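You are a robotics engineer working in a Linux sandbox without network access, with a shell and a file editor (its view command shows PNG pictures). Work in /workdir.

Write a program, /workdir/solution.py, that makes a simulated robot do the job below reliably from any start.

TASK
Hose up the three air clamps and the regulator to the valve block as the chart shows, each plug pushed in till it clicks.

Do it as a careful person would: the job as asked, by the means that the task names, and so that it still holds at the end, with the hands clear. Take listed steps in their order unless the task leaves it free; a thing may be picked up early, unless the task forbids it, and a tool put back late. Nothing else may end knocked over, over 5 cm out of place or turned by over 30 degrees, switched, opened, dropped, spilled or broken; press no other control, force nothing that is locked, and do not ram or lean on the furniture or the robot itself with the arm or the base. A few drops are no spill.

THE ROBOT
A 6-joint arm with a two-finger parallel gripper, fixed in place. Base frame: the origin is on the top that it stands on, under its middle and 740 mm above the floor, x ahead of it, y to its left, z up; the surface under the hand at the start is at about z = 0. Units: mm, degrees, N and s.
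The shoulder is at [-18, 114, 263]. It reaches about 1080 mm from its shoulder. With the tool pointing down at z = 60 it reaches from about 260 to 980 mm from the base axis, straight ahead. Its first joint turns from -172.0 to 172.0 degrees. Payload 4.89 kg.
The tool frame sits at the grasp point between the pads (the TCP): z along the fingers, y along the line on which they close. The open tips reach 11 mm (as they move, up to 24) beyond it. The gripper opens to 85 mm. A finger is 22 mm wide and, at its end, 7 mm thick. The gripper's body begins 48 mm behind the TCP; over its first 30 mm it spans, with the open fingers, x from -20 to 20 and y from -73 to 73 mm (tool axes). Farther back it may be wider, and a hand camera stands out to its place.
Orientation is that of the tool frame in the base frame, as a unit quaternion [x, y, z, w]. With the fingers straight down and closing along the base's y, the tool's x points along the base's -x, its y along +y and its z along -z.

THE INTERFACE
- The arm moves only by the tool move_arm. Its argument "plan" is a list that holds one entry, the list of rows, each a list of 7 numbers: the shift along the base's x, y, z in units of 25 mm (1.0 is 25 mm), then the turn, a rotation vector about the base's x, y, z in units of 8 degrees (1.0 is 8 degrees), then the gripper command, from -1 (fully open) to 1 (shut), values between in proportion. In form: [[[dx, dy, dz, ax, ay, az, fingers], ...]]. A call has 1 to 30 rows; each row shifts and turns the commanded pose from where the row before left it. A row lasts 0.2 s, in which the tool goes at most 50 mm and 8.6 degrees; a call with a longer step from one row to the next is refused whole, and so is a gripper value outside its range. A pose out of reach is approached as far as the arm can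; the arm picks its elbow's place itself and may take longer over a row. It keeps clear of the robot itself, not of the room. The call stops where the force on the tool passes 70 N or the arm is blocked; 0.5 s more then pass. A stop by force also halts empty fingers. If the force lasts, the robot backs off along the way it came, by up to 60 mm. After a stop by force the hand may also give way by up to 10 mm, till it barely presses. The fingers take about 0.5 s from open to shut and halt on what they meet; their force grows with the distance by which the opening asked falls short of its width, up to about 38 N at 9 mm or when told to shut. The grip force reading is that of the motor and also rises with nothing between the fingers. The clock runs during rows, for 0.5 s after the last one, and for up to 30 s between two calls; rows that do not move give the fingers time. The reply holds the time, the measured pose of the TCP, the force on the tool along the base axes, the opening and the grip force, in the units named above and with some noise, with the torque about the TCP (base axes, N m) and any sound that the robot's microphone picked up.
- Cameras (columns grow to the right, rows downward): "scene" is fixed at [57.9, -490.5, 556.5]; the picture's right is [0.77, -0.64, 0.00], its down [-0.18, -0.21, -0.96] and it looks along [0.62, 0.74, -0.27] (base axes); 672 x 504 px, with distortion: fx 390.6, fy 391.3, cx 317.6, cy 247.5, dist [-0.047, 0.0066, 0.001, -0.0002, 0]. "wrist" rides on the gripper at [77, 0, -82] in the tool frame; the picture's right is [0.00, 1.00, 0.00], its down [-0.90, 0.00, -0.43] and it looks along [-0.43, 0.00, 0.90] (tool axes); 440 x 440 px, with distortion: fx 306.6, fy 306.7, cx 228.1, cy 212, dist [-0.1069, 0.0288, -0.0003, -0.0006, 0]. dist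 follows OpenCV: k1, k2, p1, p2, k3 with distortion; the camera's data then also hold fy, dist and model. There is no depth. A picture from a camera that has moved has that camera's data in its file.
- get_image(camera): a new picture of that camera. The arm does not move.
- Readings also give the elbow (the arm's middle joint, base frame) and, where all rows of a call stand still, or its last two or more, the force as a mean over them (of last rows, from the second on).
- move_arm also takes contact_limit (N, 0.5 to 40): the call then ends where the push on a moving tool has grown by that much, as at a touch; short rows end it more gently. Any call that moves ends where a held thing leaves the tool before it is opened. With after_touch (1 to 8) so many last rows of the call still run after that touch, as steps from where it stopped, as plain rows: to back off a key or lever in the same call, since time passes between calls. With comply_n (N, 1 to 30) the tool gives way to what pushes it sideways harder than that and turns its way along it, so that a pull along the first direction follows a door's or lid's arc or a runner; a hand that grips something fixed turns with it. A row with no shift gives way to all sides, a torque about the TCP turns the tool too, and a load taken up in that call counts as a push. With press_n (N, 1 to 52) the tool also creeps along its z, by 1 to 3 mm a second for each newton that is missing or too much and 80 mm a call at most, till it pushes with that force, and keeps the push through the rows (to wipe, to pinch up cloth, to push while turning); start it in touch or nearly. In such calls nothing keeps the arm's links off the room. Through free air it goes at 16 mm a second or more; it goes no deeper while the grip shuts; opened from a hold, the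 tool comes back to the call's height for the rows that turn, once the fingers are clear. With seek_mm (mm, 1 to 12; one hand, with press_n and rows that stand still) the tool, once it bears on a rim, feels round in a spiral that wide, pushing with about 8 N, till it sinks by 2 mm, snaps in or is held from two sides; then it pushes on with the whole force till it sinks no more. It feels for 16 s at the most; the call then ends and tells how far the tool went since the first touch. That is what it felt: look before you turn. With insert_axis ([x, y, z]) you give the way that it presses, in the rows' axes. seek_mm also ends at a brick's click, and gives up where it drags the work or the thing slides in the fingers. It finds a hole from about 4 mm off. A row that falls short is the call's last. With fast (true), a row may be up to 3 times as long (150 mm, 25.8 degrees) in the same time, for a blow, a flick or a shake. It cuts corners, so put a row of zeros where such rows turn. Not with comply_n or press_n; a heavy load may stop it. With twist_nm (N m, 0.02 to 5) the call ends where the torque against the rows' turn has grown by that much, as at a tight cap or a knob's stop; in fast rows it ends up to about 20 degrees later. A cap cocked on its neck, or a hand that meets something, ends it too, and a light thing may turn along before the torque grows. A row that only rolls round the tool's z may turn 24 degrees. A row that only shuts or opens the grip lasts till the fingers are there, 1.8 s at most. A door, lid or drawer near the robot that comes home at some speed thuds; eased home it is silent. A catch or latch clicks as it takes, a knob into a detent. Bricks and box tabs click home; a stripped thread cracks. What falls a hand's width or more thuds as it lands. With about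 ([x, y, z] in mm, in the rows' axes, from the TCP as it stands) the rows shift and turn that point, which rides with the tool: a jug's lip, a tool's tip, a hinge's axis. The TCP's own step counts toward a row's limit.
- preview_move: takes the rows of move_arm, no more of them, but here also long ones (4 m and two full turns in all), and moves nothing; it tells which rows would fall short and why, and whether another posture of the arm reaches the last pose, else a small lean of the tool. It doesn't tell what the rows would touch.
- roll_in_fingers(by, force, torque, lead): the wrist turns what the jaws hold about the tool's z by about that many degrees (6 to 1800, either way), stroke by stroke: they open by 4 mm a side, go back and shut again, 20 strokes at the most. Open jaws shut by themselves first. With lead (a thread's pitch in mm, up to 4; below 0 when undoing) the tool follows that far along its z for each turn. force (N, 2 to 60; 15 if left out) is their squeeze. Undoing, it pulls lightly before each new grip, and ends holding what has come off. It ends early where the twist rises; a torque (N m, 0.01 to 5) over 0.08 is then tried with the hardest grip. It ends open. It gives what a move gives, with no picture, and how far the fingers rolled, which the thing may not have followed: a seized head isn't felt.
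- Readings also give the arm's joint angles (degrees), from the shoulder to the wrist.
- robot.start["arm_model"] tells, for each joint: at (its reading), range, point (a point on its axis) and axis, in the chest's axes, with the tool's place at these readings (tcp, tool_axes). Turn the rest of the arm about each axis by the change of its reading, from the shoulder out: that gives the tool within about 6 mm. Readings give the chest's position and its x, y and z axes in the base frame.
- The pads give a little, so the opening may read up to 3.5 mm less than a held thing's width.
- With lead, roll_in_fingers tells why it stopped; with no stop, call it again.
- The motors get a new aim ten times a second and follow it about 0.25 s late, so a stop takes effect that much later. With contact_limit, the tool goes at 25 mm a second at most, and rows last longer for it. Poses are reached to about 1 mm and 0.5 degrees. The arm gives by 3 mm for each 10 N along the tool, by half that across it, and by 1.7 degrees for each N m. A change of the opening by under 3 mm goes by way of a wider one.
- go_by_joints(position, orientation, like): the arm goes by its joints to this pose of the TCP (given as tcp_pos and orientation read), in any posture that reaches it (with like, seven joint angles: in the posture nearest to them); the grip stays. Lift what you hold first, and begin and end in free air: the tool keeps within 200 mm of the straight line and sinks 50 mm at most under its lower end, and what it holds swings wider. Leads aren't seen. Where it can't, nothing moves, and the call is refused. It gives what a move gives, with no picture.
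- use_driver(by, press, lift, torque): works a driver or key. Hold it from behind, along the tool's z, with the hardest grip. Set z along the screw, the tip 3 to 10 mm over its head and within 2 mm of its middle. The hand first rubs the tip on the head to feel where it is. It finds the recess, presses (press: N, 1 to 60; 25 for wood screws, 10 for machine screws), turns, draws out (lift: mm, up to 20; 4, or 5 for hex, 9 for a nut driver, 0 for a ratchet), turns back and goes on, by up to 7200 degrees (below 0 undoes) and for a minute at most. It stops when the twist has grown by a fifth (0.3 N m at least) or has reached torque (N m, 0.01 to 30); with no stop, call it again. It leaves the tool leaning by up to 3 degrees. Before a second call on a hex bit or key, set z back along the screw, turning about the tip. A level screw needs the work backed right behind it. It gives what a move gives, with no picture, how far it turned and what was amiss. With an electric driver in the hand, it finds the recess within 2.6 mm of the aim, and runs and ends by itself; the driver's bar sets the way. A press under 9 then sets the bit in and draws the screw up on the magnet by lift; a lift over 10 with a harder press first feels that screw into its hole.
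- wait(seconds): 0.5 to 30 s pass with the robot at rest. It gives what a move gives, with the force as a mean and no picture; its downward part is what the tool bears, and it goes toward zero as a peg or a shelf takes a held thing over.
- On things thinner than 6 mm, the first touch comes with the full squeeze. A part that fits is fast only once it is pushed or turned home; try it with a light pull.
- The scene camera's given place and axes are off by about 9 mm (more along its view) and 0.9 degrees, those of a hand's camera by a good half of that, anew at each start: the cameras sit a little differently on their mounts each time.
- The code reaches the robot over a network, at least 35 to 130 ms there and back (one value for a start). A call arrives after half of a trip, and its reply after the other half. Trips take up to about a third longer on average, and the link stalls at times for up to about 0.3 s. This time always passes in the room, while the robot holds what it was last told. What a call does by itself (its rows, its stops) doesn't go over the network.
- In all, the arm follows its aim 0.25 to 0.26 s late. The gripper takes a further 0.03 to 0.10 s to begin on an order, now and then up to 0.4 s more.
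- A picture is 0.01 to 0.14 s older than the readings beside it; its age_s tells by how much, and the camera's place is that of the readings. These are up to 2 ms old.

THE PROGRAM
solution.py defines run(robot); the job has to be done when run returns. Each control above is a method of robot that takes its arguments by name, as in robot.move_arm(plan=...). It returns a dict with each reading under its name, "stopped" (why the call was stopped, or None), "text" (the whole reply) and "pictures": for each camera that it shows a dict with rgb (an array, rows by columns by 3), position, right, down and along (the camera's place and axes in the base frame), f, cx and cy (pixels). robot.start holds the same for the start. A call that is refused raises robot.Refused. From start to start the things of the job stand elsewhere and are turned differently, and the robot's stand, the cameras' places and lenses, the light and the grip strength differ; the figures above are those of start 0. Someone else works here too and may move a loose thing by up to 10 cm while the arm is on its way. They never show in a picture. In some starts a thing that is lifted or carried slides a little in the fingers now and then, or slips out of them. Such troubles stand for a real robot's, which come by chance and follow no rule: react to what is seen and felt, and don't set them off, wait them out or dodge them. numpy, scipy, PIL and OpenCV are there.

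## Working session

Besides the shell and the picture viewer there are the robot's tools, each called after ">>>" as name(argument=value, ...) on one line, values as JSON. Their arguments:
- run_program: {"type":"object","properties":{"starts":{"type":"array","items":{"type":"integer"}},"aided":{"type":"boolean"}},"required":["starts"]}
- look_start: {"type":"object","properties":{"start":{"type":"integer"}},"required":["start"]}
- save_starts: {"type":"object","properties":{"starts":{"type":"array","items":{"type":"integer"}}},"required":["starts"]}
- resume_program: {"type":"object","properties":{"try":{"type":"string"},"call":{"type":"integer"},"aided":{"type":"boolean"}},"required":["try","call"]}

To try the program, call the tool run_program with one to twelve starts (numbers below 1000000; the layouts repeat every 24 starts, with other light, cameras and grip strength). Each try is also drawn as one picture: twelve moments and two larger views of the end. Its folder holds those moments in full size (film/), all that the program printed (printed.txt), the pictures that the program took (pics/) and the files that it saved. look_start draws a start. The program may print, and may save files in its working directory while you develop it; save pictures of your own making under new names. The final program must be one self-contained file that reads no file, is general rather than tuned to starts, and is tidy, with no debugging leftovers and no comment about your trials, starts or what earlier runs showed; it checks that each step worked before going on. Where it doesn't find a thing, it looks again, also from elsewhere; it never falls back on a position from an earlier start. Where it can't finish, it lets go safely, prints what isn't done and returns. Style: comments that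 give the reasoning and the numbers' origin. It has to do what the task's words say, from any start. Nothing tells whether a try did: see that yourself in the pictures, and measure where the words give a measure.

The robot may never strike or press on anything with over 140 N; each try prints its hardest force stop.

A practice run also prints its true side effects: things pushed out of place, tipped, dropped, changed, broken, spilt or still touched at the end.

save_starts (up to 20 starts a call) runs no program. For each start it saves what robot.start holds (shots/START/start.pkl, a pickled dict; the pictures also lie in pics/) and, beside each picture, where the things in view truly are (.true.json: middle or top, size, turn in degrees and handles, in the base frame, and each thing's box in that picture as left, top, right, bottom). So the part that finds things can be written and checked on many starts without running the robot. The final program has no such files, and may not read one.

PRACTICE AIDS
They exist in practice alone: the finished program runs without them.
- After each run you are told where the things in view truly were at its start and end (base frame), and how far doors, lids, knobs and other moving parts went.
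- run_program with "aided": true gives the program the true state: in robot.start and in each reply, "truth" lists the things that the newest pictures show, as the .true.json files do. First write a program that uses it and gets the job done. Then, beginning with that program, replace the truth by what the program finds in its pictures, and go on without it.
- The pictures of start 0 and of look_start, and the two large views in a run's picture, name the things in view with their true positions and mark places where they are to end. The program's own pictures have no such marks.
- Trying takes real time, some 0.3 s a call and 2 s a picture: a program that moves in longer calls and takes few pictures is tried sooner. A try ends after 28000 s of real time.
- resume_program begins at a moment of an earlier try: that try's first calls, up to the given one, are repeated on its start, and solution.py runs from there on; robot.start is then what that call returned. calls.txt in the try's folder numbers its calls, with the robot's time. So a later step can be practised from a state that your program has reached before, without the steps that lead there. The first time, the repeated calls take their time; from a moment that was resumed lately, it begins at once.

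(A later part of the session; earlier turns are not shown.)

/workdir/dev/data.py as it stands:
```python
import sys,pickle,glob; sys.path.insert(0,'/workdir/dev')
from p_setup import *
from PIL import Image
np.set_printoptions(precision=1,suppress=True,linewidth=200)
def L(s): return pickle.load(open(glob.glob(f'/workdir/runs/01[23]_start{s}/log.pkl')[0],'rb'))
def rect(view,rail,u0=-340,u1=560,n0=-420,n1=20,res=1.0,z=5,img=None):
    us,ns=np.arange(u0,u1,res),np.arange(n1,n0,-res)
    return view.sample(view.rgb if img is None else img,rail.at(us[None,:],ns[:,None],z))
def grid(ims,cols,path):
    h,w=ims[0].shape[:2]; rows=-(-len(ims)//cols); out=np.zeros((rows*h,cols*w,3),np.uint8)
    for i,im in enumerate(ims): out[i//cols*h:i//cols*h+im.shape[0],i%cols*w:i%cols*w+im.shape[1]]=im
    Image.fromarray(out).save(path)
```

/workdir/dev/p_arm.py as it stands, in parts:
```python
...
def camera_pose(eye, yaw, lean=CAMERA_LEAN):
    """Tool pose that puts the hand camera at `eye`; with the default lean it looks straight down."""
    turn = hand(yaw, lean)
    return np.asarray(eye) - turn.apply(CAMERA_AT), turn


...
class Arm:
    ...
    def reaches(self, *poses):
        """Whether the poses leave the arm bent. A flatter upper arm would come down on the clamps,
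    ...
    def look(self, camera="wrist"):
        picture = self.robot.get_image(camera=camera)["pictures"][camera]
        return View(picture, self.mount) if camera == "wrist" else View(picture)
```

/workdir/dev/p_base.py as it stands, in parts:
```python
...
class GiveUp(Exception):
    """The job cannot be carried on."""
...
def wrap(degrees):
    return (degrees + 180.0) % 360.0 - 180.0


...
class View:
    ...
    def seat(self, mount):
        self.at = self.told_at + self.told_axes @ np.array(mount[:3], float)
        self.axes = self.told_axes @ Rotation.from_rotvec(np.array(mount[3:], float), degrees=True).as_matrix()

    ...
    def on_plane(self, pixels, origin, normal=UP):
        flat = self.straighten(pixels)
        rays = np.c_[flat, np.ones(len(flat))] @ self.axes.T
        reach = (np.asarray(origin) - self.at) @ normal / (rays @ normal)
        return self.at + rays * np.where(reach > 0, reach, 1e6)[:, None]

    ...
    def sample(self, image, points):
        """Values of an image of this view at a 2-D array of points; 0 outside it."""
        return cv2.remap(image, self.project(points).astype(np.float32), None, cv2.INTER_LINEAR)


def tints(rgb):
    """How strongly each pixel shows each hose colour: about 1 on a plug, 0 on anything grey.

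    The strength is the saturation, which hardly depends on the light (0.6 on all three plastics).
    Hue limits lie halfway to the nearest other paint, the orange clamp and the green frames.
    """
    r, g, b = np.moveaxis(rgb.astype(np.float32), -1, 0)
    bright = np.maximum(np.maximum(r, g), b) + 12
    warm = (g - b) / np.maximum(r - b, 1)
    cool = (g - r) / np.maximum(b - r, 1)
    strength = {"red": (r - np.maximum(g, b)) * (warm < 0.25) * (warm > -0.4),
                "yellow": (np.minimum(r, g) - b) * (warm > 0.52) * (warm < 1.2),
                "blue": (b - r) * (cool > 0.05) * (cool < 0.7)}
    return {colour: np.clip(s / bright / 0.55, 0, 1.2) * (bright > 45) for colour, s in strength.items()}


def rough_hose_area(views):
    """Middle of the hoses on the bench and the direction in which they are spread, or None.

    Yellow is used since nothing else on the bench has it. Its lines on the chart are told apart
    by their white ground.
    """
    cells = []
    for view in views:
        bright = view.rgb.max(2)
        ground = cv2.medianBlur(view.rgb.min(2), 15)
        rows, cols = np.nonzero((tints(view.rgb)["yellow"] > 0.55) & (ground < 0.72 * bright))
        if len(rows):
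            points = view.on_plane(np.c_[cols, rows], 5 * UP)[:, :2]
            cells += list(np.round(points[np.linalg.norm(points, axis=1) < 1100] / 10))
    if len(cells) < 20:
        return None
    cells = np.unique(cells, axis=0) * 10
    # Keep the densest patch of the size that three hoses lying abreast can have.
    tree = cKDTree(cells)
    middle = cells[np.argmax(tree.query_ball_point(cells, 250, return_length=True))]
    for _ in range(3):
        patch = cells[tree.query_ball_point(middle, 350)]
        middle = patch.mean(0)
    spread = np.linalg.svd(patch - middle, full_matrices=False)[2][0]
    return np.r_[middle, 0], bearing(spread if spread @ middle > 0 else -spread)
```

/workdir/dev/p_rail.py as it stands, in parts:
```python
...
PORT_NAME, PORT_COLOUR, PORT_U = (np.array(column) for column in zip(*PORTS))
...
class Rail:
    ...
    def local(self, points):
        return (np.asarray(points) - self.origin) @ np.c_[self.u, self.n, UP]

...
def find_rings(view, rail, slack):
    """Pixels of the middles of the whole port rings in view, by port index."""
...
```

View /workdir/dev/m1.png

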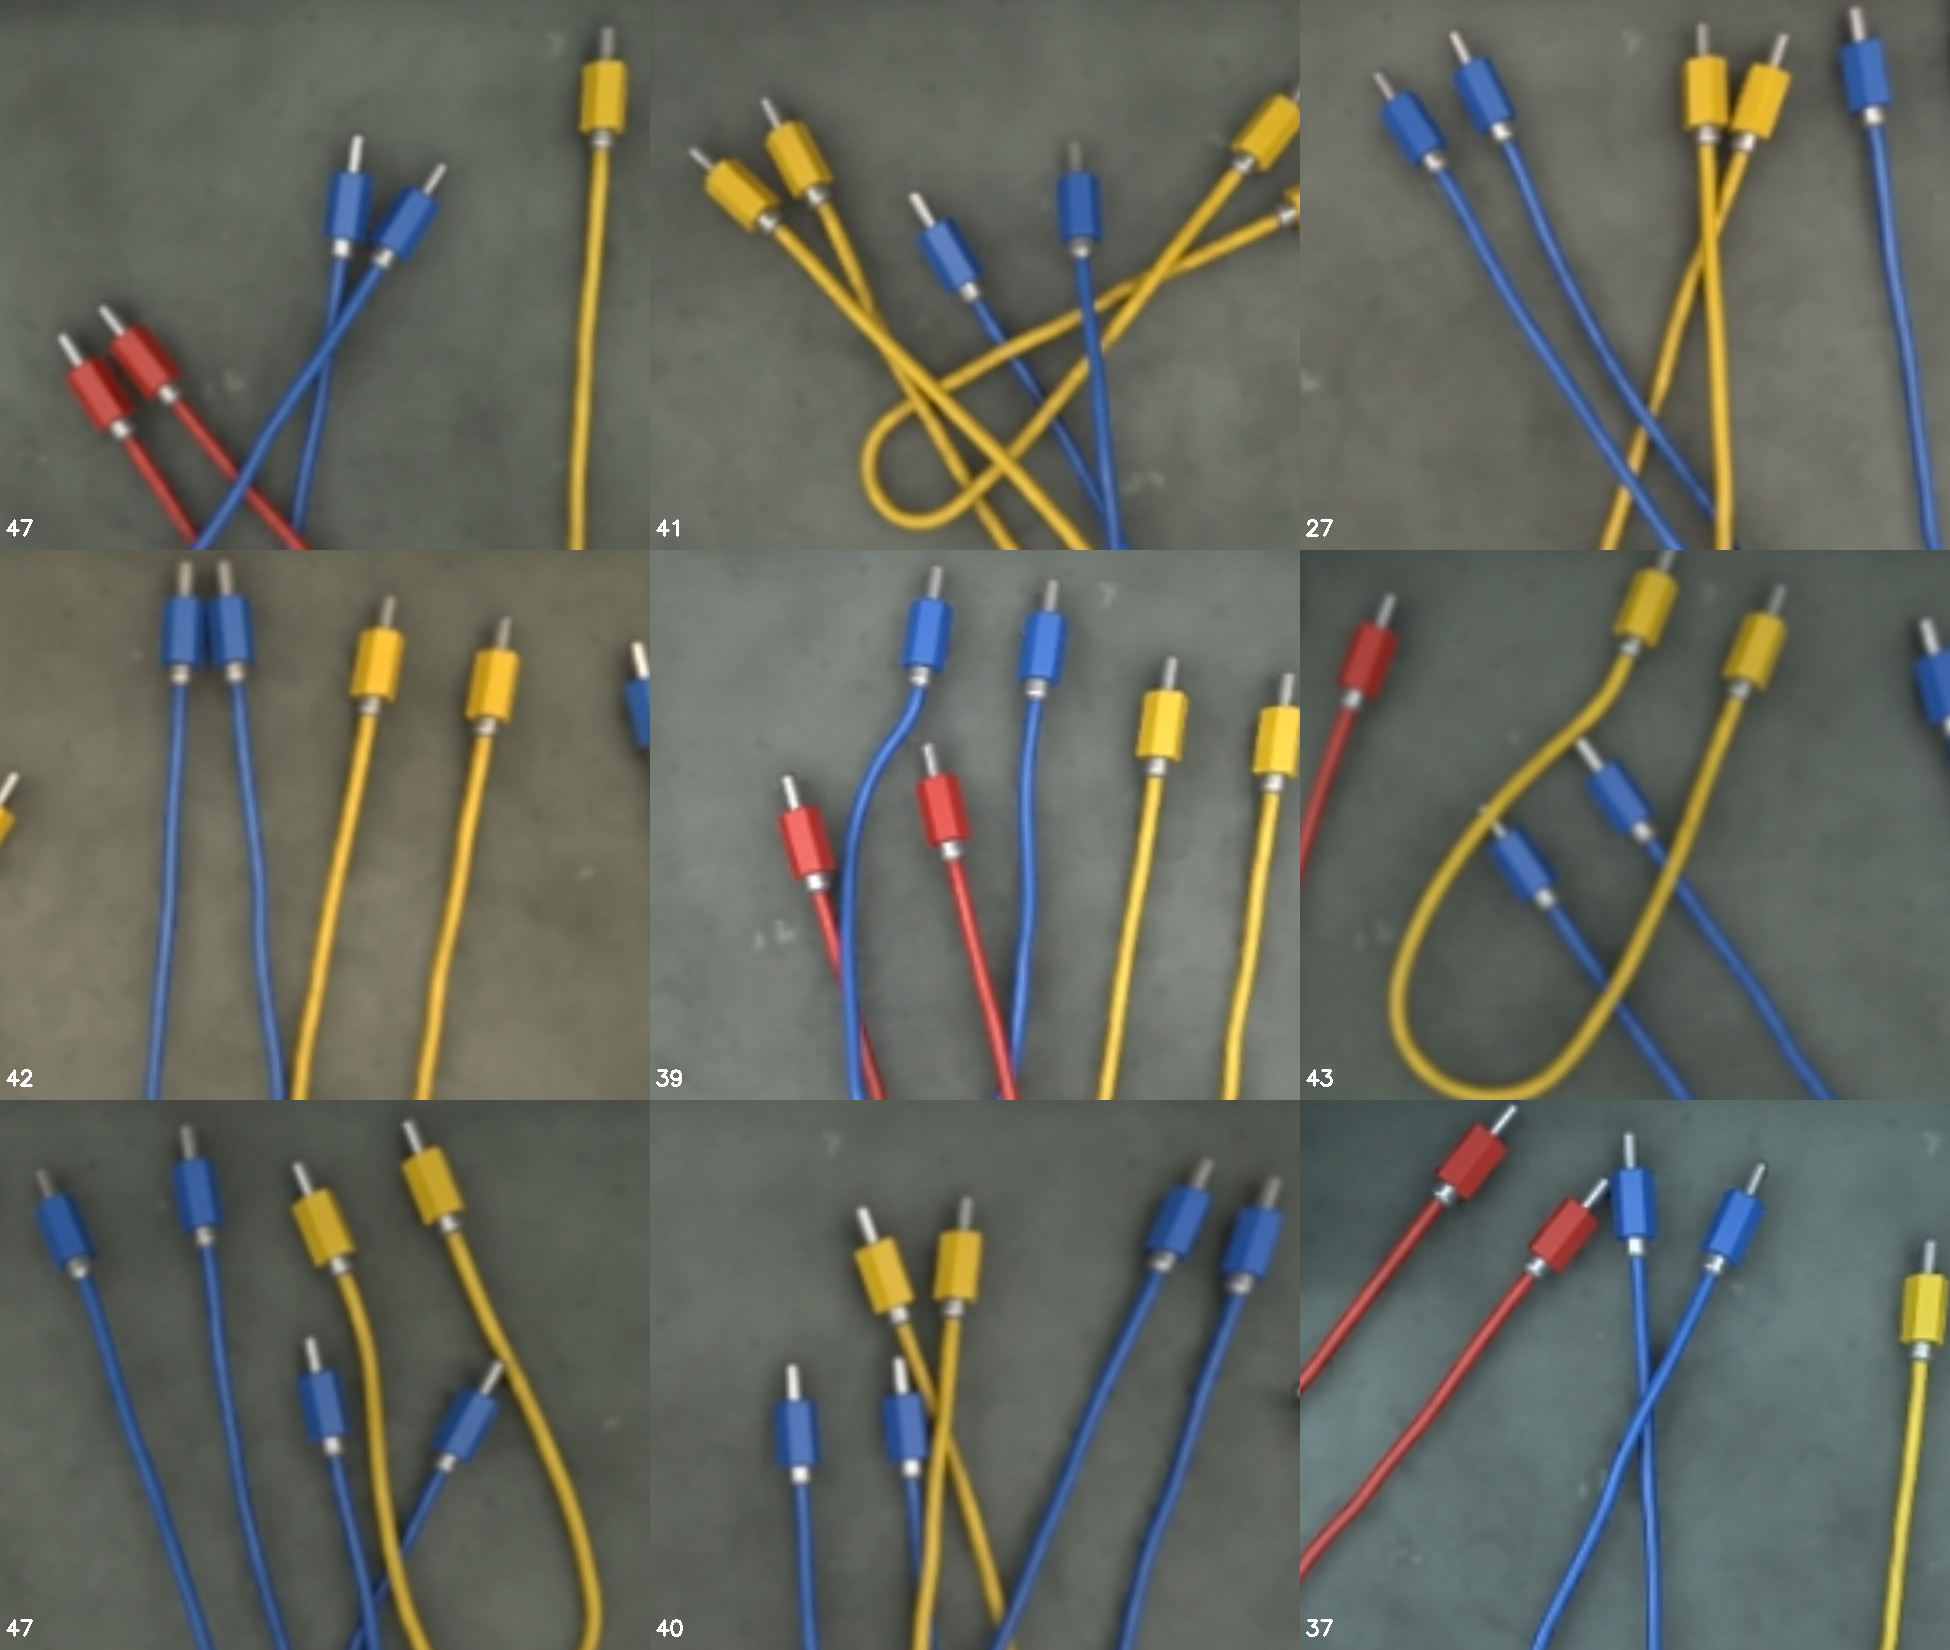

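```bash
cd /workdir; python3 - <<'EOF'
import re
s=open('dev/p_base.py').read()
old=s[s.index('def tints(rgb):'):s.index('def rough_hose_area')]
new='''def tints(rgb):
    """How strongly each pixel shows each hose colour: about 1 on a plug, 0 on anything grey.

    The colour cast is taken out first: most of any picture here is grey. The strength is the
    saturation, which hardly depends on the light (0.6 on all three plastics). Hue limits lie
    halfway to the nearest other paint, the orange clamp and the green frames.
    """
    pixels = rgb[::4, ::4].reshape(-1, 3).astype(np.float32) + 1
    pixels = pixels[(pixels.max(1) < 250) & (pixels.mean(1) >= np.percentile(pixels.mean(1), 30))]
    cast = np.median(pixels / pixels.mean(1, keepdims=True), 0)
    r, g, b = np.moveaxis(rgb.astype(np.float32) / cast, -1, 0)
    bright = np.maximum(np.maximum(r, g), b) + 12
    warm = (g - b) / np.maximum(r - b, 1)
    cool = (g - r) / np.maximum(b - r, 1)
    strength = {"red": (r - np.maximum(g, b)) * (warm < 0.2) * (warm > -0.4),
                "yellow": (r - b) * (warm > 0.5) * (warm < 1.15),
                "blue": (b - r) * (cool > -0.05) * (cool < 0.65)}
    return {colour: np.clip(s / bright / 0.55, 0, 1) * (bright > 45) for colour, s in strength.items()}


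'''
open('dev/p_base.py','w').write(s.replace(old,new))
EOF
python3 - <<'EOF'
import sys; sys.path.insert(0,'/workdir/dev')
from data import *
ims=[]
for s in (24,34,37,42):
    l=L(s); r=l['rail']
    for v in (l['survey'][2],l['cal'][0],l['cal'][2]):
        t=tints(v.rgb); im=(np.dstack([t['red']+t['yellow'],t['yellow'],t['blue']]).clip(0,1)*255).astype(np.uint8); ims.append(im)
    v=l['chart']
    us,ws=np.arange(-260,480,740/440),np.arange(380,-60,-1.0)
    P=r.at(us[None,:],200+ws[:,None]*np.sin(np.radians(25)),182+ws[:,None]*np.cos(np.radians(25)))
    t=tints(v.rgb); im=(np.dstack([t['red']+t['yellow'],t['yellow'],t['blue']]).clip(0,1)*255).astype(np.uint8)
    ims.append(v.sample(im,P))
grid(ims,4,'/workdir/dev/m1.png')
# OUT offset
for s in range(24,48):
    l=L(s); r=l['rail']; o=[]
    for v in l['cal']:
        f=find_rings(v,r,0.1)
        for i,p in f.items(): o.append((i,*r.local(v.on_plane([p],r.origin,r.n))[0][[0,2]]))
    o=np.array(o); 
    if s==24: A=o
    else: A=np.r_[A,o]
for i in range(14): print(i,PORT_U[i],(A[:,0]==i).sum(),A[A[:,0]==i,1:].mean(0).round(2),A[A[:,0]==i,1:].std(0).round(2))
EOF
```

```text
0 -187 24 [-187.   50.] [0.1 0.1]
1 -105 25 [-105.   50.] [0.1 0.1]
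2 -69 46 [-69.   49.9] [0.1 0.1]
3 0 72 [-0. 50.] [0.1 0.1]
4 36 72 [36. 50.] [0.1 0.1]
5 72 64 [72. 50.] [0.1 0.1]
6 108 72 [108.  50.] [0.1 0.1]
7 144 48 [144.  50.] [0.1 0.1]
8 180 72 [180.  50.] [0.1 0.1]
9 216 29 [216.1  50. ] [0.1 0.1]
10 285 61 [285.  50.] [0.2 0.1]
11 321 44 [321.  50.] [0.1 0.1]
12 385 48 [385.  50.] [0.2 0.1]
13 421 19 [421.   49.9] [0.1 0.1]
```

View /workdir/dev/m1.png

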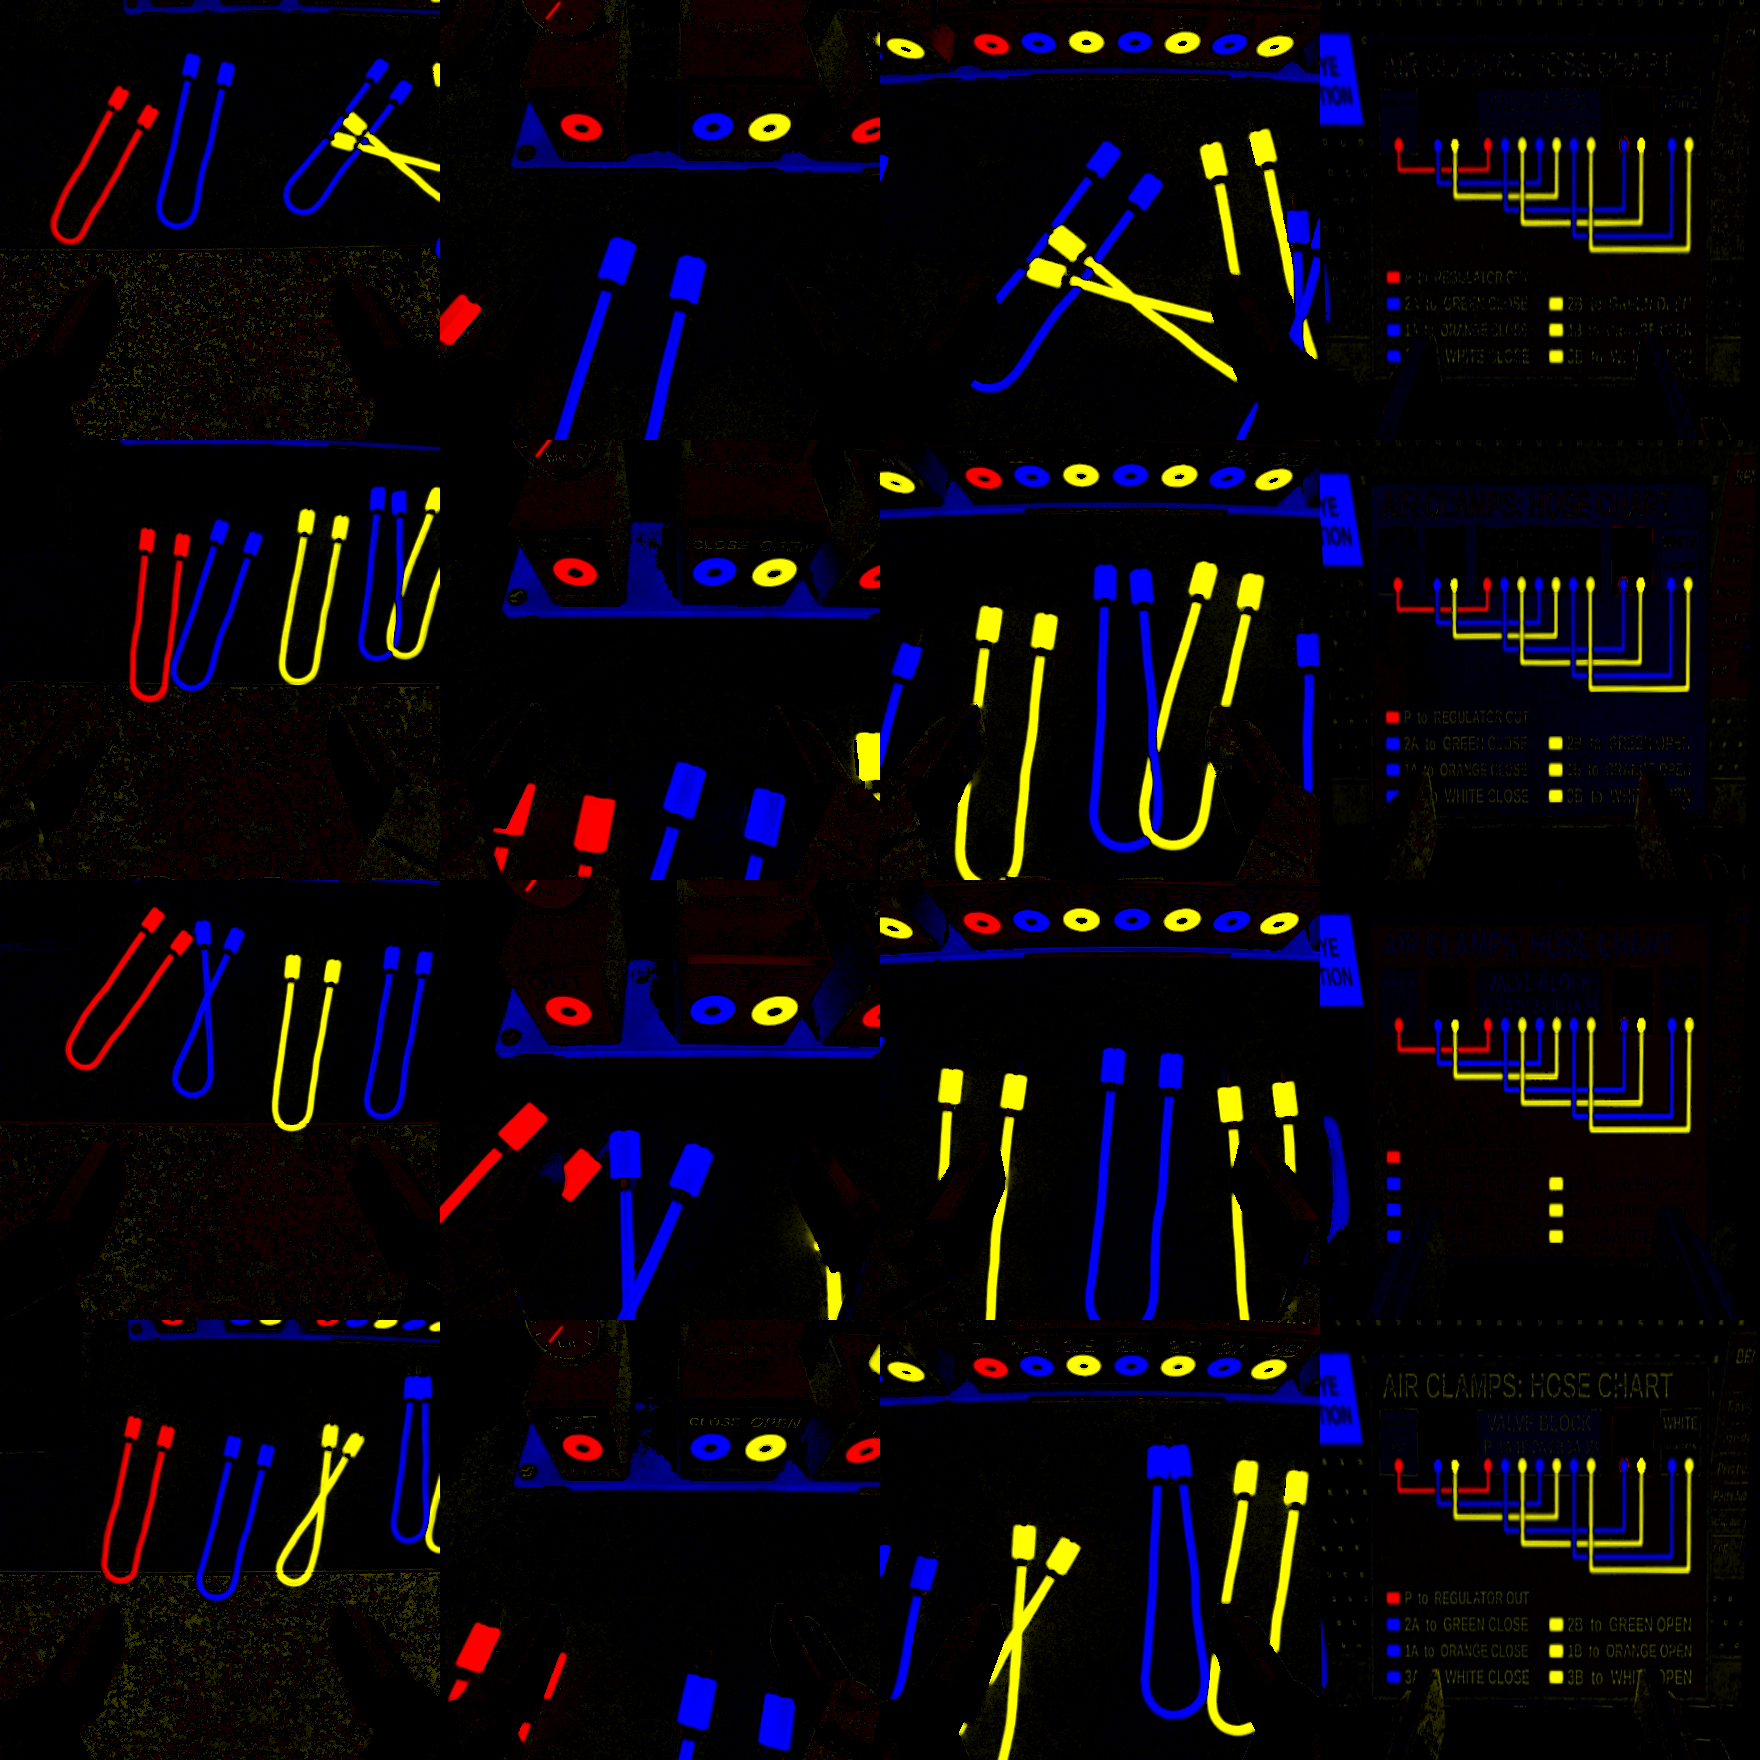

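```bash
cd /workdir; cat > dev/p_see.py <<'EOF'
from p_setup import *  #DEV


def read_diagram(view, rail):
    """Pairs of port indices that the chart's diagram joins, or None.

    The diagram has the ports in the rail's order and gives each hose a level run of its own,
    so the runs' ends, counted from the left, are the ports.
    """
    # The chart leans back by 25 degrees from an edge 200 mm behind the ports and 180 mm up.
    us, slope = np.arange(-250, 470), np.arange(360, 0, -1)[:, None]
    sheet = rail.at(us, 200 + slope * np.sin(np.radians(25)), 180 + slope * np.cos(np.radians(25)))
    ends = []
    for colour, tint in tints(view.rgb).items():
        # Lines that cross cut gaps of up to 10 mm into a run; the legend's swatches are 25 mm long.
        inked = cv2.morphologyEx((view.sample(tint, sheet) > 0.45).astype(np.uint8), cv2.MORPH_CLOSE, np.ones((1, 17)))
        runs = cv2.morphologyEx(cv2.dilate(inked, np.ones((3, 1))), cv2.MORPH_OPEN, np.ones((1, 61)))
        for left, top, width, height, _ in cv2.connectedComponentsWithStats(runs)[2][1:]:
            if height < 16:
                ends += [(left, top, colour), (left + width, top, colour)]
    ends.sort()
    if [colour for _, _, colour in ends] != list(PORT_COLOUR):
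        return None
    pairs = [(i, j) for j in range(len(ends)) for i in range(j) if ends[i][1:] == ends[j][1:]]
    return sorted(pairs) if len(pairs) == 7 else None


def read_chart(arm, rail):
    for u, n, z, lean in [(110, -180, 470, 90), (110, -230, 480, 85), (60, -140, 440, 92), (150, -200, 400, 100)]:
        pose = camera_pose(rail.at(u, n, z), rail.yaw, lean)
        if arm.reaches(pose):
            arm.go(pose, opening=85, rest=1)
            pairs = read_diagram(arm.look(), rail)
            if pairs:
                return pairs
    raise GiveUp("the chart could not be read")


# A plug, measured along its axis from the middle of its hexagonal body (mm).
HEX_HALF_LENGTH, HEX_HALF_WIDTH, STEM_TIP, TUBE_START = 14.0, 8.5, 29.0, -21.0
AXIS_HEIGHT = 7.4  # of a plug that lies on a flat
TUBE_LENGTH = 430.0


def flat(degrees):
    """Unit vectors on the bench (u, n) for headings counted from n towards -u, as yaw counts."""
    return np.stack([-np.sin(np.radians(degrees)), np.cos(np.radians(degrees))], -1)


def patch(along, across):
    return np.array([(a, b) for a in along for b in across], float)


def spread_out(places, angles, points):
    """Points given as (along, across) for things at these places and headings."""
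    ahead, right = flat(np.asarray(angles))[..., None, :], flat(np.asarray(angles) - 90)[..., None, :]
    return np.asarray(places)[..., None, :] + points[:, :1] * ahead + points[:, 1:] * right


class Plug:
    def __init__(self, colour, place, angle, score=1.0):
        self.colour, self.place, self.angle, self.score = colour, np.array(place, float), wrap(angle), score

    def at(self, along, across=0.0):
        return self.place + along * flat(self.angle) + across * flat(self.angle - 90)

    def __repr__(self):  #DEV
        return f"{self.colour[0]}({self.place[0]:.0f},{self.place[1]:.0f},{self.angle:.0f}|{self.score:.2f})"  #DEV


class Bench:
    """A picture laid flat at the height of lying plugs, one cell a millimetre, in (u, n)."""

    BODY = patch(np.linspace(-12, 12, 9), np.linspace(-6.5, 6.5, 5))
    ENDS = patch((-18, -17, 17, 18), np.linspace(-7, 7, 5))
    FLANKS = patch(np.linspace(-10, 10, 5), (-11.5, 11.5))
    TUBE = patch(np.linspace(-36, -24, 5), (-1, 1))
    STEM = patch(np.linspace(21, 33, 5), (-1, 1))

    def __init__(self, view, rail):
        self.view, self.rail = view, rail
        eye = rail.local(view.at)
        rim = rail.local(view.on_plane([(0, 0), (439, 0), (0, 439), (439, 439)], rail.at(0, 0, AXIS_HEIGHT)))[:, :2]
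        self.corner = np.maximum(rim.min(0), (-480, -520)).round()
        far = np.minimum(rim.max(0), (700, 40))
        grid = rail.at(np.arange(self.corner[0], far[0]), np.arange(self.corner[1], far[1])[:, None], AXIS_HEIGHT)
        self.eye = eye
        self.tint = {colour: view.sample(tint, grid) for colour, tint in tints(view.rgb).items()}
        # The rail's base plate is blue too. Its lip stands 10 mm out and is far darker than a hose.
        bright = view.sample(view.rgb.max(2).astype(np.float32), grid)
        plate = (rail.local(grid)[..., 1] > -14) & (bright < 1.15 * np.median(bright[bright > 0]))
        self.tint["blue"][plate] = 0
        self.any = np.maximum.reduce(list(self.tint.values()))
        # The open fingers fill the lower corners, give or take the camera's seat.
        clear = np.ones(view.rgb.shape[:2], np.float32)
        clear[235:, :160] = clear[235:, 300:] = clear[390:] = 0
        self.seen = view.sample(clear, grid)

    def read(self, layer, points):
        cells = (np.asarray(points) - self.corner).astype(np.float32)
        values = cv2.remap(layer, cells.reshape(-1, cells.shape[-2], 2), None, cv2.INTER_LINEAR)
        return values.reshape(cells.shape[:-1])

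    def plug_scores(self, colour, places, angles):
        """How like a plug the picture is there: a filled body, cut off at both ends by bare metal,
        with tube behind it and none ahead. Where another hose hides the body it counts half."""
        own = self.tint[colour]

        def mean(layer, points):
            return self.read(layer, spread_out(places, angles, points)).mean(-1)

        return (0.5 * mean(own, self.BODY) + 0.5 * mean(self.any, self.BODY) - 0.5 * mean(own, self.ENDS)
                - 0.15 * mean(own, self.FLANKS) + 0.2 * (mean(own, self.TUBE) - mean(own, self.STEM) - 1))

    def refine(self, plug, steps=(2, 1, 0.5, 0.25)):
        offsets = np.array([(u, n, a) for u in (-1, 0, 1) for n in (-1, 0, 1) for a in (-3, 0, 3)], float)
        state = np.r_[plug.place, plug.angle]
        for step in np.repeat(steps, 3):
            trials = state + step * offsets
            scores = self.plug_scores(plug.colour, trials[:, :2], trials[:, 2])
            state = trials[scores.argmax()]
        return Plug(plug.colour, state[:2], state[2], scores.max())

    def plugs(self, colour):
        """The plugs of this colour that lie on the bench."""
        thick = cv2.blur(self.tint[colour], (11, 11))[::3, ::3] > 0.6
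        places = np.argwhere(thick)[:, ::-1] * 3 + self.corner
        places = places[places[:, 1] < -18][:900]
        if not len(places):
            return []
        angles = np.arange(0, 360, 12.0)
        scores = np.array([self.plug_scores(colour, places, np.full(len(places), angle)) for angle in angles])
        found, best = [], scores.max(0)
        while best.max() > 0.4:
            k = best.argmax()
            plug = self.refine(Plug(colour, places[k], angles[scores[:, k].argmax()]))
            best[np.linalg.norm(places - places[k], axis=1) < 12] = 0
            if plug.score > 0.6 and all(np.linalg.norm(plug.place - other.place) > 14 for other in found):
                found.append(plug)
        return found

    def trace(self, colour, start, angle, plugs):
        """Follow a tube from its end. For each plug, the cost of the best way to it and that way.

        A beam search in 5 mm steps. Bare bench costs much, a stretch hidden by another hose or a
        finger little. Bends cost by their square, up to a cap, since a loop that stands on edge
        looks like a hairpin. The tube's known length settles most crossings.
        """
        own = self.tint[colour]
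        hidden = np.maximum(self.any, 1 - self.seen)
        toll = (1 - cv2.blur(own, (3, 3))) * (2.0 - 1.6 * hidden)
        turns = np.array([-80, -50, -28, -16, -8, -3, 0, 3, 8, 16, 28, 50, 80.0])
        bend = np.minimum((turns / 22) ** 2, 1.2 + abs(turns) / 40)
        places = spread_out(start, angle, patch([0], (-4, -2, 0, 2, 4)))
        angles, costs, history = np.full(5, float(angle)), np.zeros(5), []
        ends = [(np.inf, None)] * len(plugs)
        for step in range(1, int(1.2 * TUBE_LENGTH / 5)):
            new_angles = angles[:, None] + turns
            new_places = places[:, None] + 5 * flat(new_angles)
            outside = self.read(np.ones_like(own), new_places) < 0.5
            new_costs = (costs[:, None] + bend + self.read(toll, new_places) + 0.4 * outside).ravel()
            new_angles, new_places = new_angles.ravel(), new_places.reshape(-1, 2)
            order = np.argsort(new_costs)[:2500]
            cells = np.c_[new_places[order] // 2.5, new_angles[order] % 360 // 10] @ [1e7, 1e3, 1]
            keep = order[np.sort(np.unique(cells, return_index=True)[1])][:500]
            places, angles, costs = new_places[keep], new_angles[keep], new_costs[keep]
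            history.append((places, keep // len(turns)))
            for k, plug in enumerate(plugs):
                total = (costs + (np.linalg.norm(places - plug.at(TUBE_START), axis=1) / 4) ** 2
                         + (wrap(angles - plug.angle) / 25) ** 2 + ((5 * step - TUBE_LENGTH) / 22) ** 2)
                if total.min() < ends[k][0]:
                    ends[k] = total.min(), (step, total.argmin())
        result = []
        for cost, (step, index) in ends:
            path = []
            for points, parents in history[step - 1::-1]:
                path.append(points[index])
                index = parents[index]
            result.append((cost, np.array(path[::-1])))
        return result
EOF
sed -i 's/from p_setup import \*/from p_see import */' dev/data.py
cat > dev/t_see.py <<'EOF'
from data import *
import time,json
from collections import Counter
print(Counter(str(read_diagram(L(s)['chart'],L(s)['rail'])) for s in range(24,48)))
errs=[]
for s in range(24,48):
    l=L(s); r=l['rail']; t=time.time(); out=[]
    for v,(lo,hi) in zip(l['survey'],[(230,600),(-10,230),(-400,-10)]):
        b=Bench(v,r)
        for c in COLOURS: out+=[p for p in b.plugs(c) if lo<=p.place[0]<hi]
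    print(s,Counter(p.colour[0] for p in out),round(min(p.score for p in out),2),round(time.time()-t,2),[p for p in out if p.score<0.8 or abs(p.angle)>60])
EOF
cd dev; python3 t_see.py
```

```text
Counter({'[(0, 3), (1, 6), (2, 7), (4, 10), (5, 11), (8, 12), (9, 13)]': 16, 'None': 8})
24 Counter({'b': 7, 'y': 4, 'r': 2}) 0.62 3.65 [b(245,-221,-34|0.63), y(37,-173,74|0.97), y(88,-183,62|0.62)]
25 Counter({'b': 6, 'y': 6, 'r': 2}) 0.91 2.98 []
26 Counter({'b': 6, 'y': 4, 'r': 2}) 0.93 2.77 []
27 Counter({'b': 6, 'y': 3, 'r': 2}) 0.7 3.06 [y(183,-129,123|0.70)]
28 Counter({'b': 6, 'y': 6, 'r': 2}) 0.91 2.78 []
29 Counter({'y': 6, 'b': 4, 'r': 2}) 0.92 2.62 []
30 Counter({'y': 6, 'b': 4, 'r': 2}) 0.93 2.57 []
31 Counter({'b': 6, 'y': 4, 'r': 2}) 0.63 2.98 [y(303,-333,132|0.63)]
32 Counter({'b': 6, 'y': 4, 'r': 2}) 0.63 2.87 [y(-41,-203,166|0.63)]
33 Counter({'b': 6, 'y': 5, 'r': 2}) 0.93 2.37 []
34 Counter({'b': 6, 'y': 6, 'r': 2}) 0.94 2.9 []
35 Counter({'b': 6, 'y': 4, 'r': 2}) 0.88 3.04 []
36 Counter({'b': 5, 'y': 5, 'r': 2}) 0.64 3.66 [y(361,-262,-164|0.64)]
37 Counter({'b': 6, 'y': 6, 'r': 2}) 0.91 3.75 []
38 Counter({'b': 6, 'y': 6, 'r': 2}) 0.66 3.65 [y(229,-112,-130|0.66)]
39 Counter({'b': 6, 'y': 6, 'r': 2}) 0.73 4.34 [b(280,-146,-32|0.73)]
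40 Counter({'y': 8, 'b': 7, 'r': 2}) 0.6 4.14 [b(317,-106,142|0.64), y(173,-159,62|0.98), y(5,-131,153|0.66), y(5,-167,30|0.60)]
41 Counter({'b': 6, 'y': 4, 'r': 2}) 0.61 4.29 [y(460,-108,-64|0.94), y(382,-150,-72|0.66), y(332,-214,-1|0.62), y(308,-193,11|0.61)]
42 Counter({'b': 4, 'y': 4, 'r': 2}) 0.92 4.85 []
43 Counter({'y': 6, 'b': 5, 'r': 2}) 0.84 4.43 []
44 Counter({'b': 6, 'y': 4, 'r': 2}) 0.93 4.58 []
45 Counter({'b': 6, 'y': 5, 'r': 2}) 0.62 4.88 [b(61,-62,14|0.62)]
46 Counter({'b': 6, 'y': 4, 'r': 2}) 0.67 5.14 [y(197,-131,50|0.67)]
47 Counter({'b': 5, 'y': 3, 'r': 2}) 0.63 4.72 [b(-120,-149,177|0.63)]
```

```bash
cd /workdir; python3 - <<'EOF'
s=open('dev/p_base.py').read()
old=s[s.index('    strength = {"red"'):s.index('def rough_hose_area')]
new='''    chromas = {"red": (r - np.maximum(g, b)) * (warm < 0.2) * (warm > -0.4),
               "yellow": (r - b) * (warm > 0.5) * (warm < 1.15),
               "blue": (b - r) * (cool > -0.05) * (cool < 0.65)}
    result = {}
    for colour, chroma in chromas.items():
        chroma = np.maximum(chroma * (bright > 45), 0).astype(np.float32)
        # Blur widens what is saturated, so an edge is put where the chroma is down to about half.
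        share = chroma / (cv2.dilate(chroma, np.ones((5, 5))) + 1)
        result[colour] = (np.clip(chroma / bright / 0.5, 0, 1) * np.clip((share - 0.25) / 0.35, 0, 1)).astype(np.float32)
    return result


'''
open('dev/p_base.py','w').write(s.replace(old,new))
s=open('dev/p_see.py').read()
s=s.replace("thick = cv2.blur(self.tint[colour], (11, 11))[::3, ::3] > 0.6","thick = cv2.blur(self.tint[colour], (13, 13))[::3, ::3] > 0.62").replace("[:900]","")
open('dev/p_see.py','w').write(s)
EOF
cd dev; python3 t_see.py; uptime
```

```text
Counter({'[(0, 3), (1, 6), (2, 7), (4, 10), (5, 11), (8, 12), (9, 13)]': 18, 'None': 6})
24 Counter({'b': 6, 'y': 6, 'r': 2}) 0.96 2.41 [y(37,-173,74|0.98)]
25 Counter({'b': 6, 'y': 6, 'r': 2}) 0.97 1.77 []
26 Counter({'b': 6, 'y': 6, 'r': 2}) 0.97 1.78 []
27 Counter({'b': 6, 'y': 6, 'r': 2}) 0.96 1.75 []
28 Counter({'b': 6, 'y': 6, 'r': 2}) 0.97 1.53 []
29 Counter({'b': 6, 'y': 6, 'r': 2}) 0.98 1.9 []
30 Counter({'b': 6, 'y': 6, 'r': 2}) 0.98 1.87 []
31 Counter({'b': 6, 'y': 6, 'r': 2}) 0.97 2.67 []
32 Counter({'b': 6, 'y': 6, 'r': 2}) 0.97 2.15 []
33 Counter({'b': 6, 'y': 6, 'r': 2}) 0.97 2.07 []
34 Counter({'b': 6, 'y': 6, 'r': 2}) 0.97 1.83 []
35 Counter({'b': 6, 'y': 6, 'r': 2}) 0.95 1.6 []
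36 Counter({'y': 7, 'b': 6, 'r': 2}) 0.64 1.93 [y(362,-264,172|0.64)]
37 Counter({'b': 6, 'y': 6, 'r': 2}) 0.98 1.52 []
38 Counter({'b': 6, 'y': 6, 'r': 2}) 0.98 1.77 []
39 Counter({'b': 6, 'y': 6, 'r': 2}) 0.73 1.81 [b(280,-146,-32|0.73)]
40 Counter({'b': 7, 'y': 6, 'r': 2}) 0.61 1.77 [b(316,-106,144|0.61), y(173,-159,62|0.98)]
41 Counter({'y': 7, 'b': 6, 'r': 2}) 0.6 2.16 [y(460,-108,-64|0.99), y(382,-150,-71|0.60)]
42 Counter({'b': 6, 'y': 6, 'r': 2}) 0.91 2.05 []
43 Counter({'b': 6, 'y': 6, 'r': 2}) 0.88 2.03 []
44 Counter({'b': 6, 'y': 6, 'r': 2}) 0.97 2.36 []
45 Counter({'b': 6, 'y': 6, 'r': 2}) 0.96 2.8 []
46 Counter({'b': 6, 'y': 6, 'r': 2}) 0.97 2.21 []
47 Counter({'b': 7, 'y': 6, 'r': 2}) 0.61 2.36 [b(-120,-149,173|0.61)]
 19:39:44 up  1:00,  0 users,  load average: 0.83, 0.68, 0.45
```

```bash
cd /workdir/dev; python3 - <<'EOF'
from data import *
ims=[]
for s in range(24,48):
    l=L(s); rail=l['rail']; view=l['chart']
    if read_diagram(view,rail): continue
    us, slope = np.arange(-250, 470), np.arange(360, 100, -1)[:, None]
    sheet = rail.at(us, 200 + slope * np.sin(np.radians(25)), 180 + slope * np.cos(np.radians(25)))
    t=tints(view.rgb); im=(np.dstack([t['red']+t['yellow'],t['yellow'],t['blue']]).clip(0,1)*255).astype(np.uint8)
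    ims.append(view.sample(im,sheet)); ims.append(view.sample(view.rgb,sheet)); print(s)
grid(ims,2,'m1.png')
EOF
```

```text
26
32
37
43
44
45
```

View /workdir/dev/m1.png

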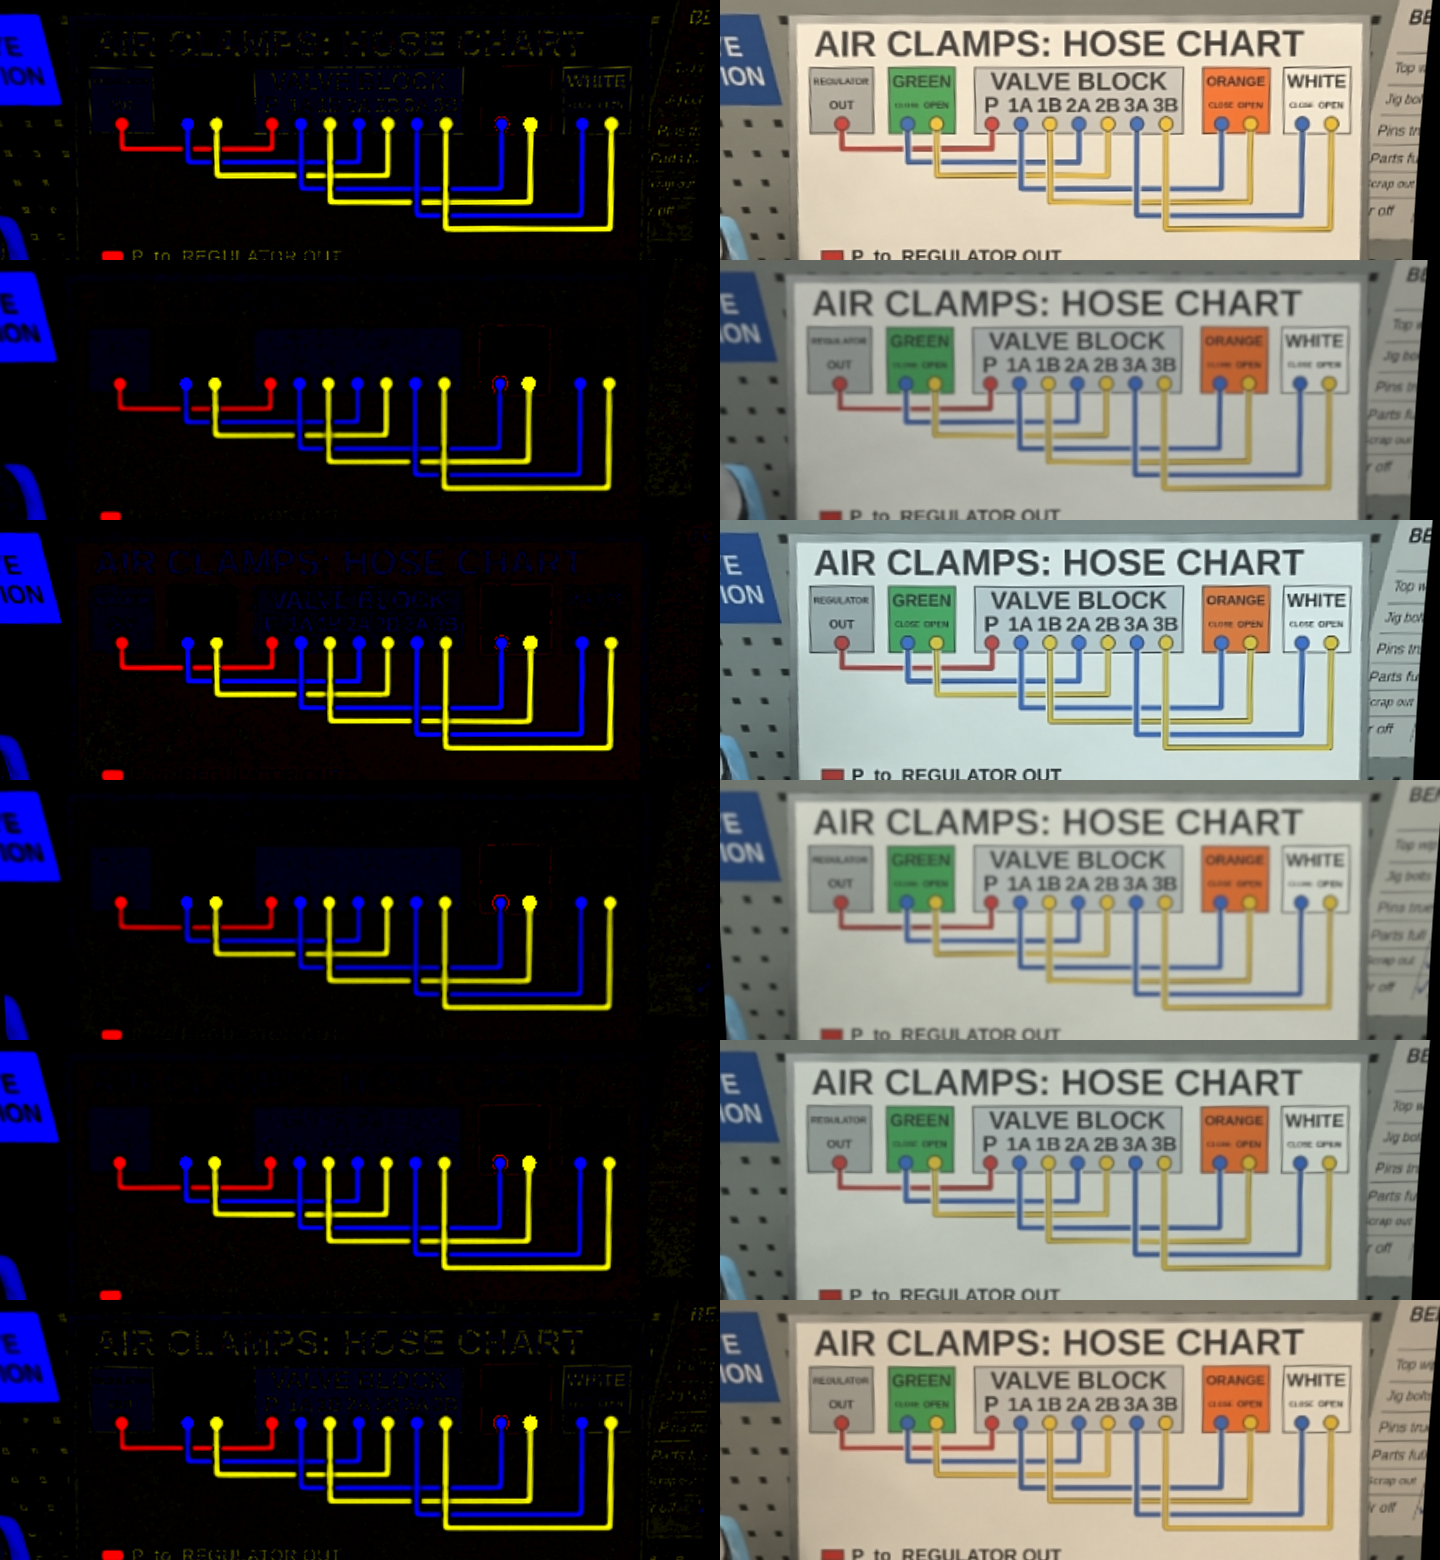

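```bash
cd /workdir/dev; python3 - <<'EOF'
s=open('p_see.py').read()
s=s.replace("us, slope = np.arange(-250, 470), np.arange(360, 0, -1)[:, None]","us, slope = np.arange(-190, 420), np.arange(330, 40, -1)[:, None]")
s=s.replace("            if height < 16:","            if height < 16 and left > 0:")
s=s.replace("plug.score > 0.6 and","plug.score > 0.66 and")
open('p_see.py','w').write(s)
EOF
cat > t_trace.py <<'EOF'
from data import *
import time
from collections import Counter
print(Counter(str(read_diagram(L(s)['chart'],L(s)['rail'])) for s in range(24,48)))
lens=[]
for s in range(24,48):
    l=L(s); r=l['rail']; msg=[]
    for v,(lo,hi) in zip(l['survey'],[(230,600),(-10,230),(-400,-10)]):
        b=Bench(v,r)
        for c in COLOURS:
            P=b.plugs(c)
            for p in P:
                if not lo<=p.place[0]<hi: continue
                O=[q for q in P if q is not p]
                if not O: continue
                t=time.time(); res=b.trace(c,p.at(TUBE_START),p.angle+180,O); t=time.time()-t
                cs=np.array([x[0] for x in res]); k=cs.argsort()
                near=np.argmin([np.linalg.norm(q.place-p.place) for q in O])
                lens.append((len(res[k[0]][1])*5,cs[k[0]],cs[k[1]] if len(k)>1 else 999))
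                if near!=k[0] or cs[k[0]]>25 or (len(k)>1 and cs[k[1]]-cs[k[0]]<15): msg.append(f"{p}->{O[k[0]]} {cs[k[:2]].round()} {'WRONG' if near!=k[0] else ''}")
    print(s,round(t,2),msg)
lens=np.array(lens); print(np.percentile(lens,[1,10,50,90,99],axis=0))
EOF
python3 t_trace.py
```

```text
Counter({'[(0, 3), (1, 6), (2, 7), (4, 10), (5, 11), (8, 12), (9, 13)]': 24})
24 0.36 ['y(222,-66,12|0.98)->y(54,-149,51|0.98) [13. 14.] WRONG', 'y(54,-149,51|0.98)->y(37,-173,74|0.98) [ 7. 11.] ', 'y(37,-173,74|0.98)->y(54,-149,51|0.98) [ 7. 11.] ', 'y(178,-79,11|0.99)->y(37,-173,74|0.98) [8. 9.] WRONG']
25 0.33 ['y(5,-116,-8|0.99)->y(48,-122,-9|0.99) [ 415. 2188.] ']
26 0.68 ['r(-177,-147,-13|0.98)->r(-129,-175,-45|0.97) [180.] ', 'r(-129,-175,-45|0.97)->r(-177,-147,-13|0.98) [181.] ']
27 0.65 ['b(293,-112,-35|0.97)->b(332,-138,-37|0.98) [ 418. 1319.] ']
28 0.57 []
29 0.66 []
30 0.6 ['y(260,-116,-13|0.99)->y(211,-109,-13|0.99) [ 426. 1907.] ']
31 0.47 []
32 0.59 ['b(-130,-94,34|0.98)->b(128,-82,-26|0.97) [11. 15.] WRONG', 'b(-91,-68,33|0.97)->b(128,-82,-26|0.97) [14. 14.] WRONG']
33 0.38 []
34 0.58 []
35 0.44 []
36 0.51 ['y(234,-94,28|0.99)->y(206,-118,52|0.99) [10. 21.] ', 'y(442,-163,-18|0.98)->y(397,-148,-18|0.99) [ 6. 20.] ']
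37 0.59 []
38 0.53 []
39 0.46 ['b(319,-170,-31|0.90)->b(146,-94,9|0.98) [12. 13.] WRONG', 'b(280,-146,-32|0.73)->b(99,-101,8|0.98) [10. 13.] WRONG', 'b(145,-94,8|0.98)->b(98,-101,9|0.98) [ 7. 13.] ']
40 0.49 ['y(-16,-100,20|0.99)->y(13,-96,-6|0.99) [282.] ']
41 0.47 ['y(248,-93,28|0.99)->y(225,-107,46|0.97) [ 8. 16.] ', 'y(460,-108,-64|0.99)->y(438,-82,-39|0.98) [10. 13.] ']
42 0.56 []
43 0.38 []
44 0.48 []
45 0.38 ['y(-4,-162,-22|0.98)->y(40,-176,-21|0.98) [ 432. 2882.] ', 'y(40,-176,-21|0.98)->y(-4,-162,-22|0.98) [ 416. 2021.] ']
46 0.37 ['y(13,-94,14|0.99)->y(-32,-106,14|0.99) [7. 7.] ', 'y(227,-144,-37|0.98)->y(13,-94,14|0.99) [8. 8.] WRONG', 'y(199,-125,-40|0.98)->y(-32,-106,14|0.99) [5. 8.] WRONG']
47 0.23 []
[[  35.     5.4    9.7]
 [ 415.     6.   387.2]
 [ 420.     7.1 1132.8]
 [ 420.    12.9 2177.1]
 [ 430.   415.6 3187. ]]
```

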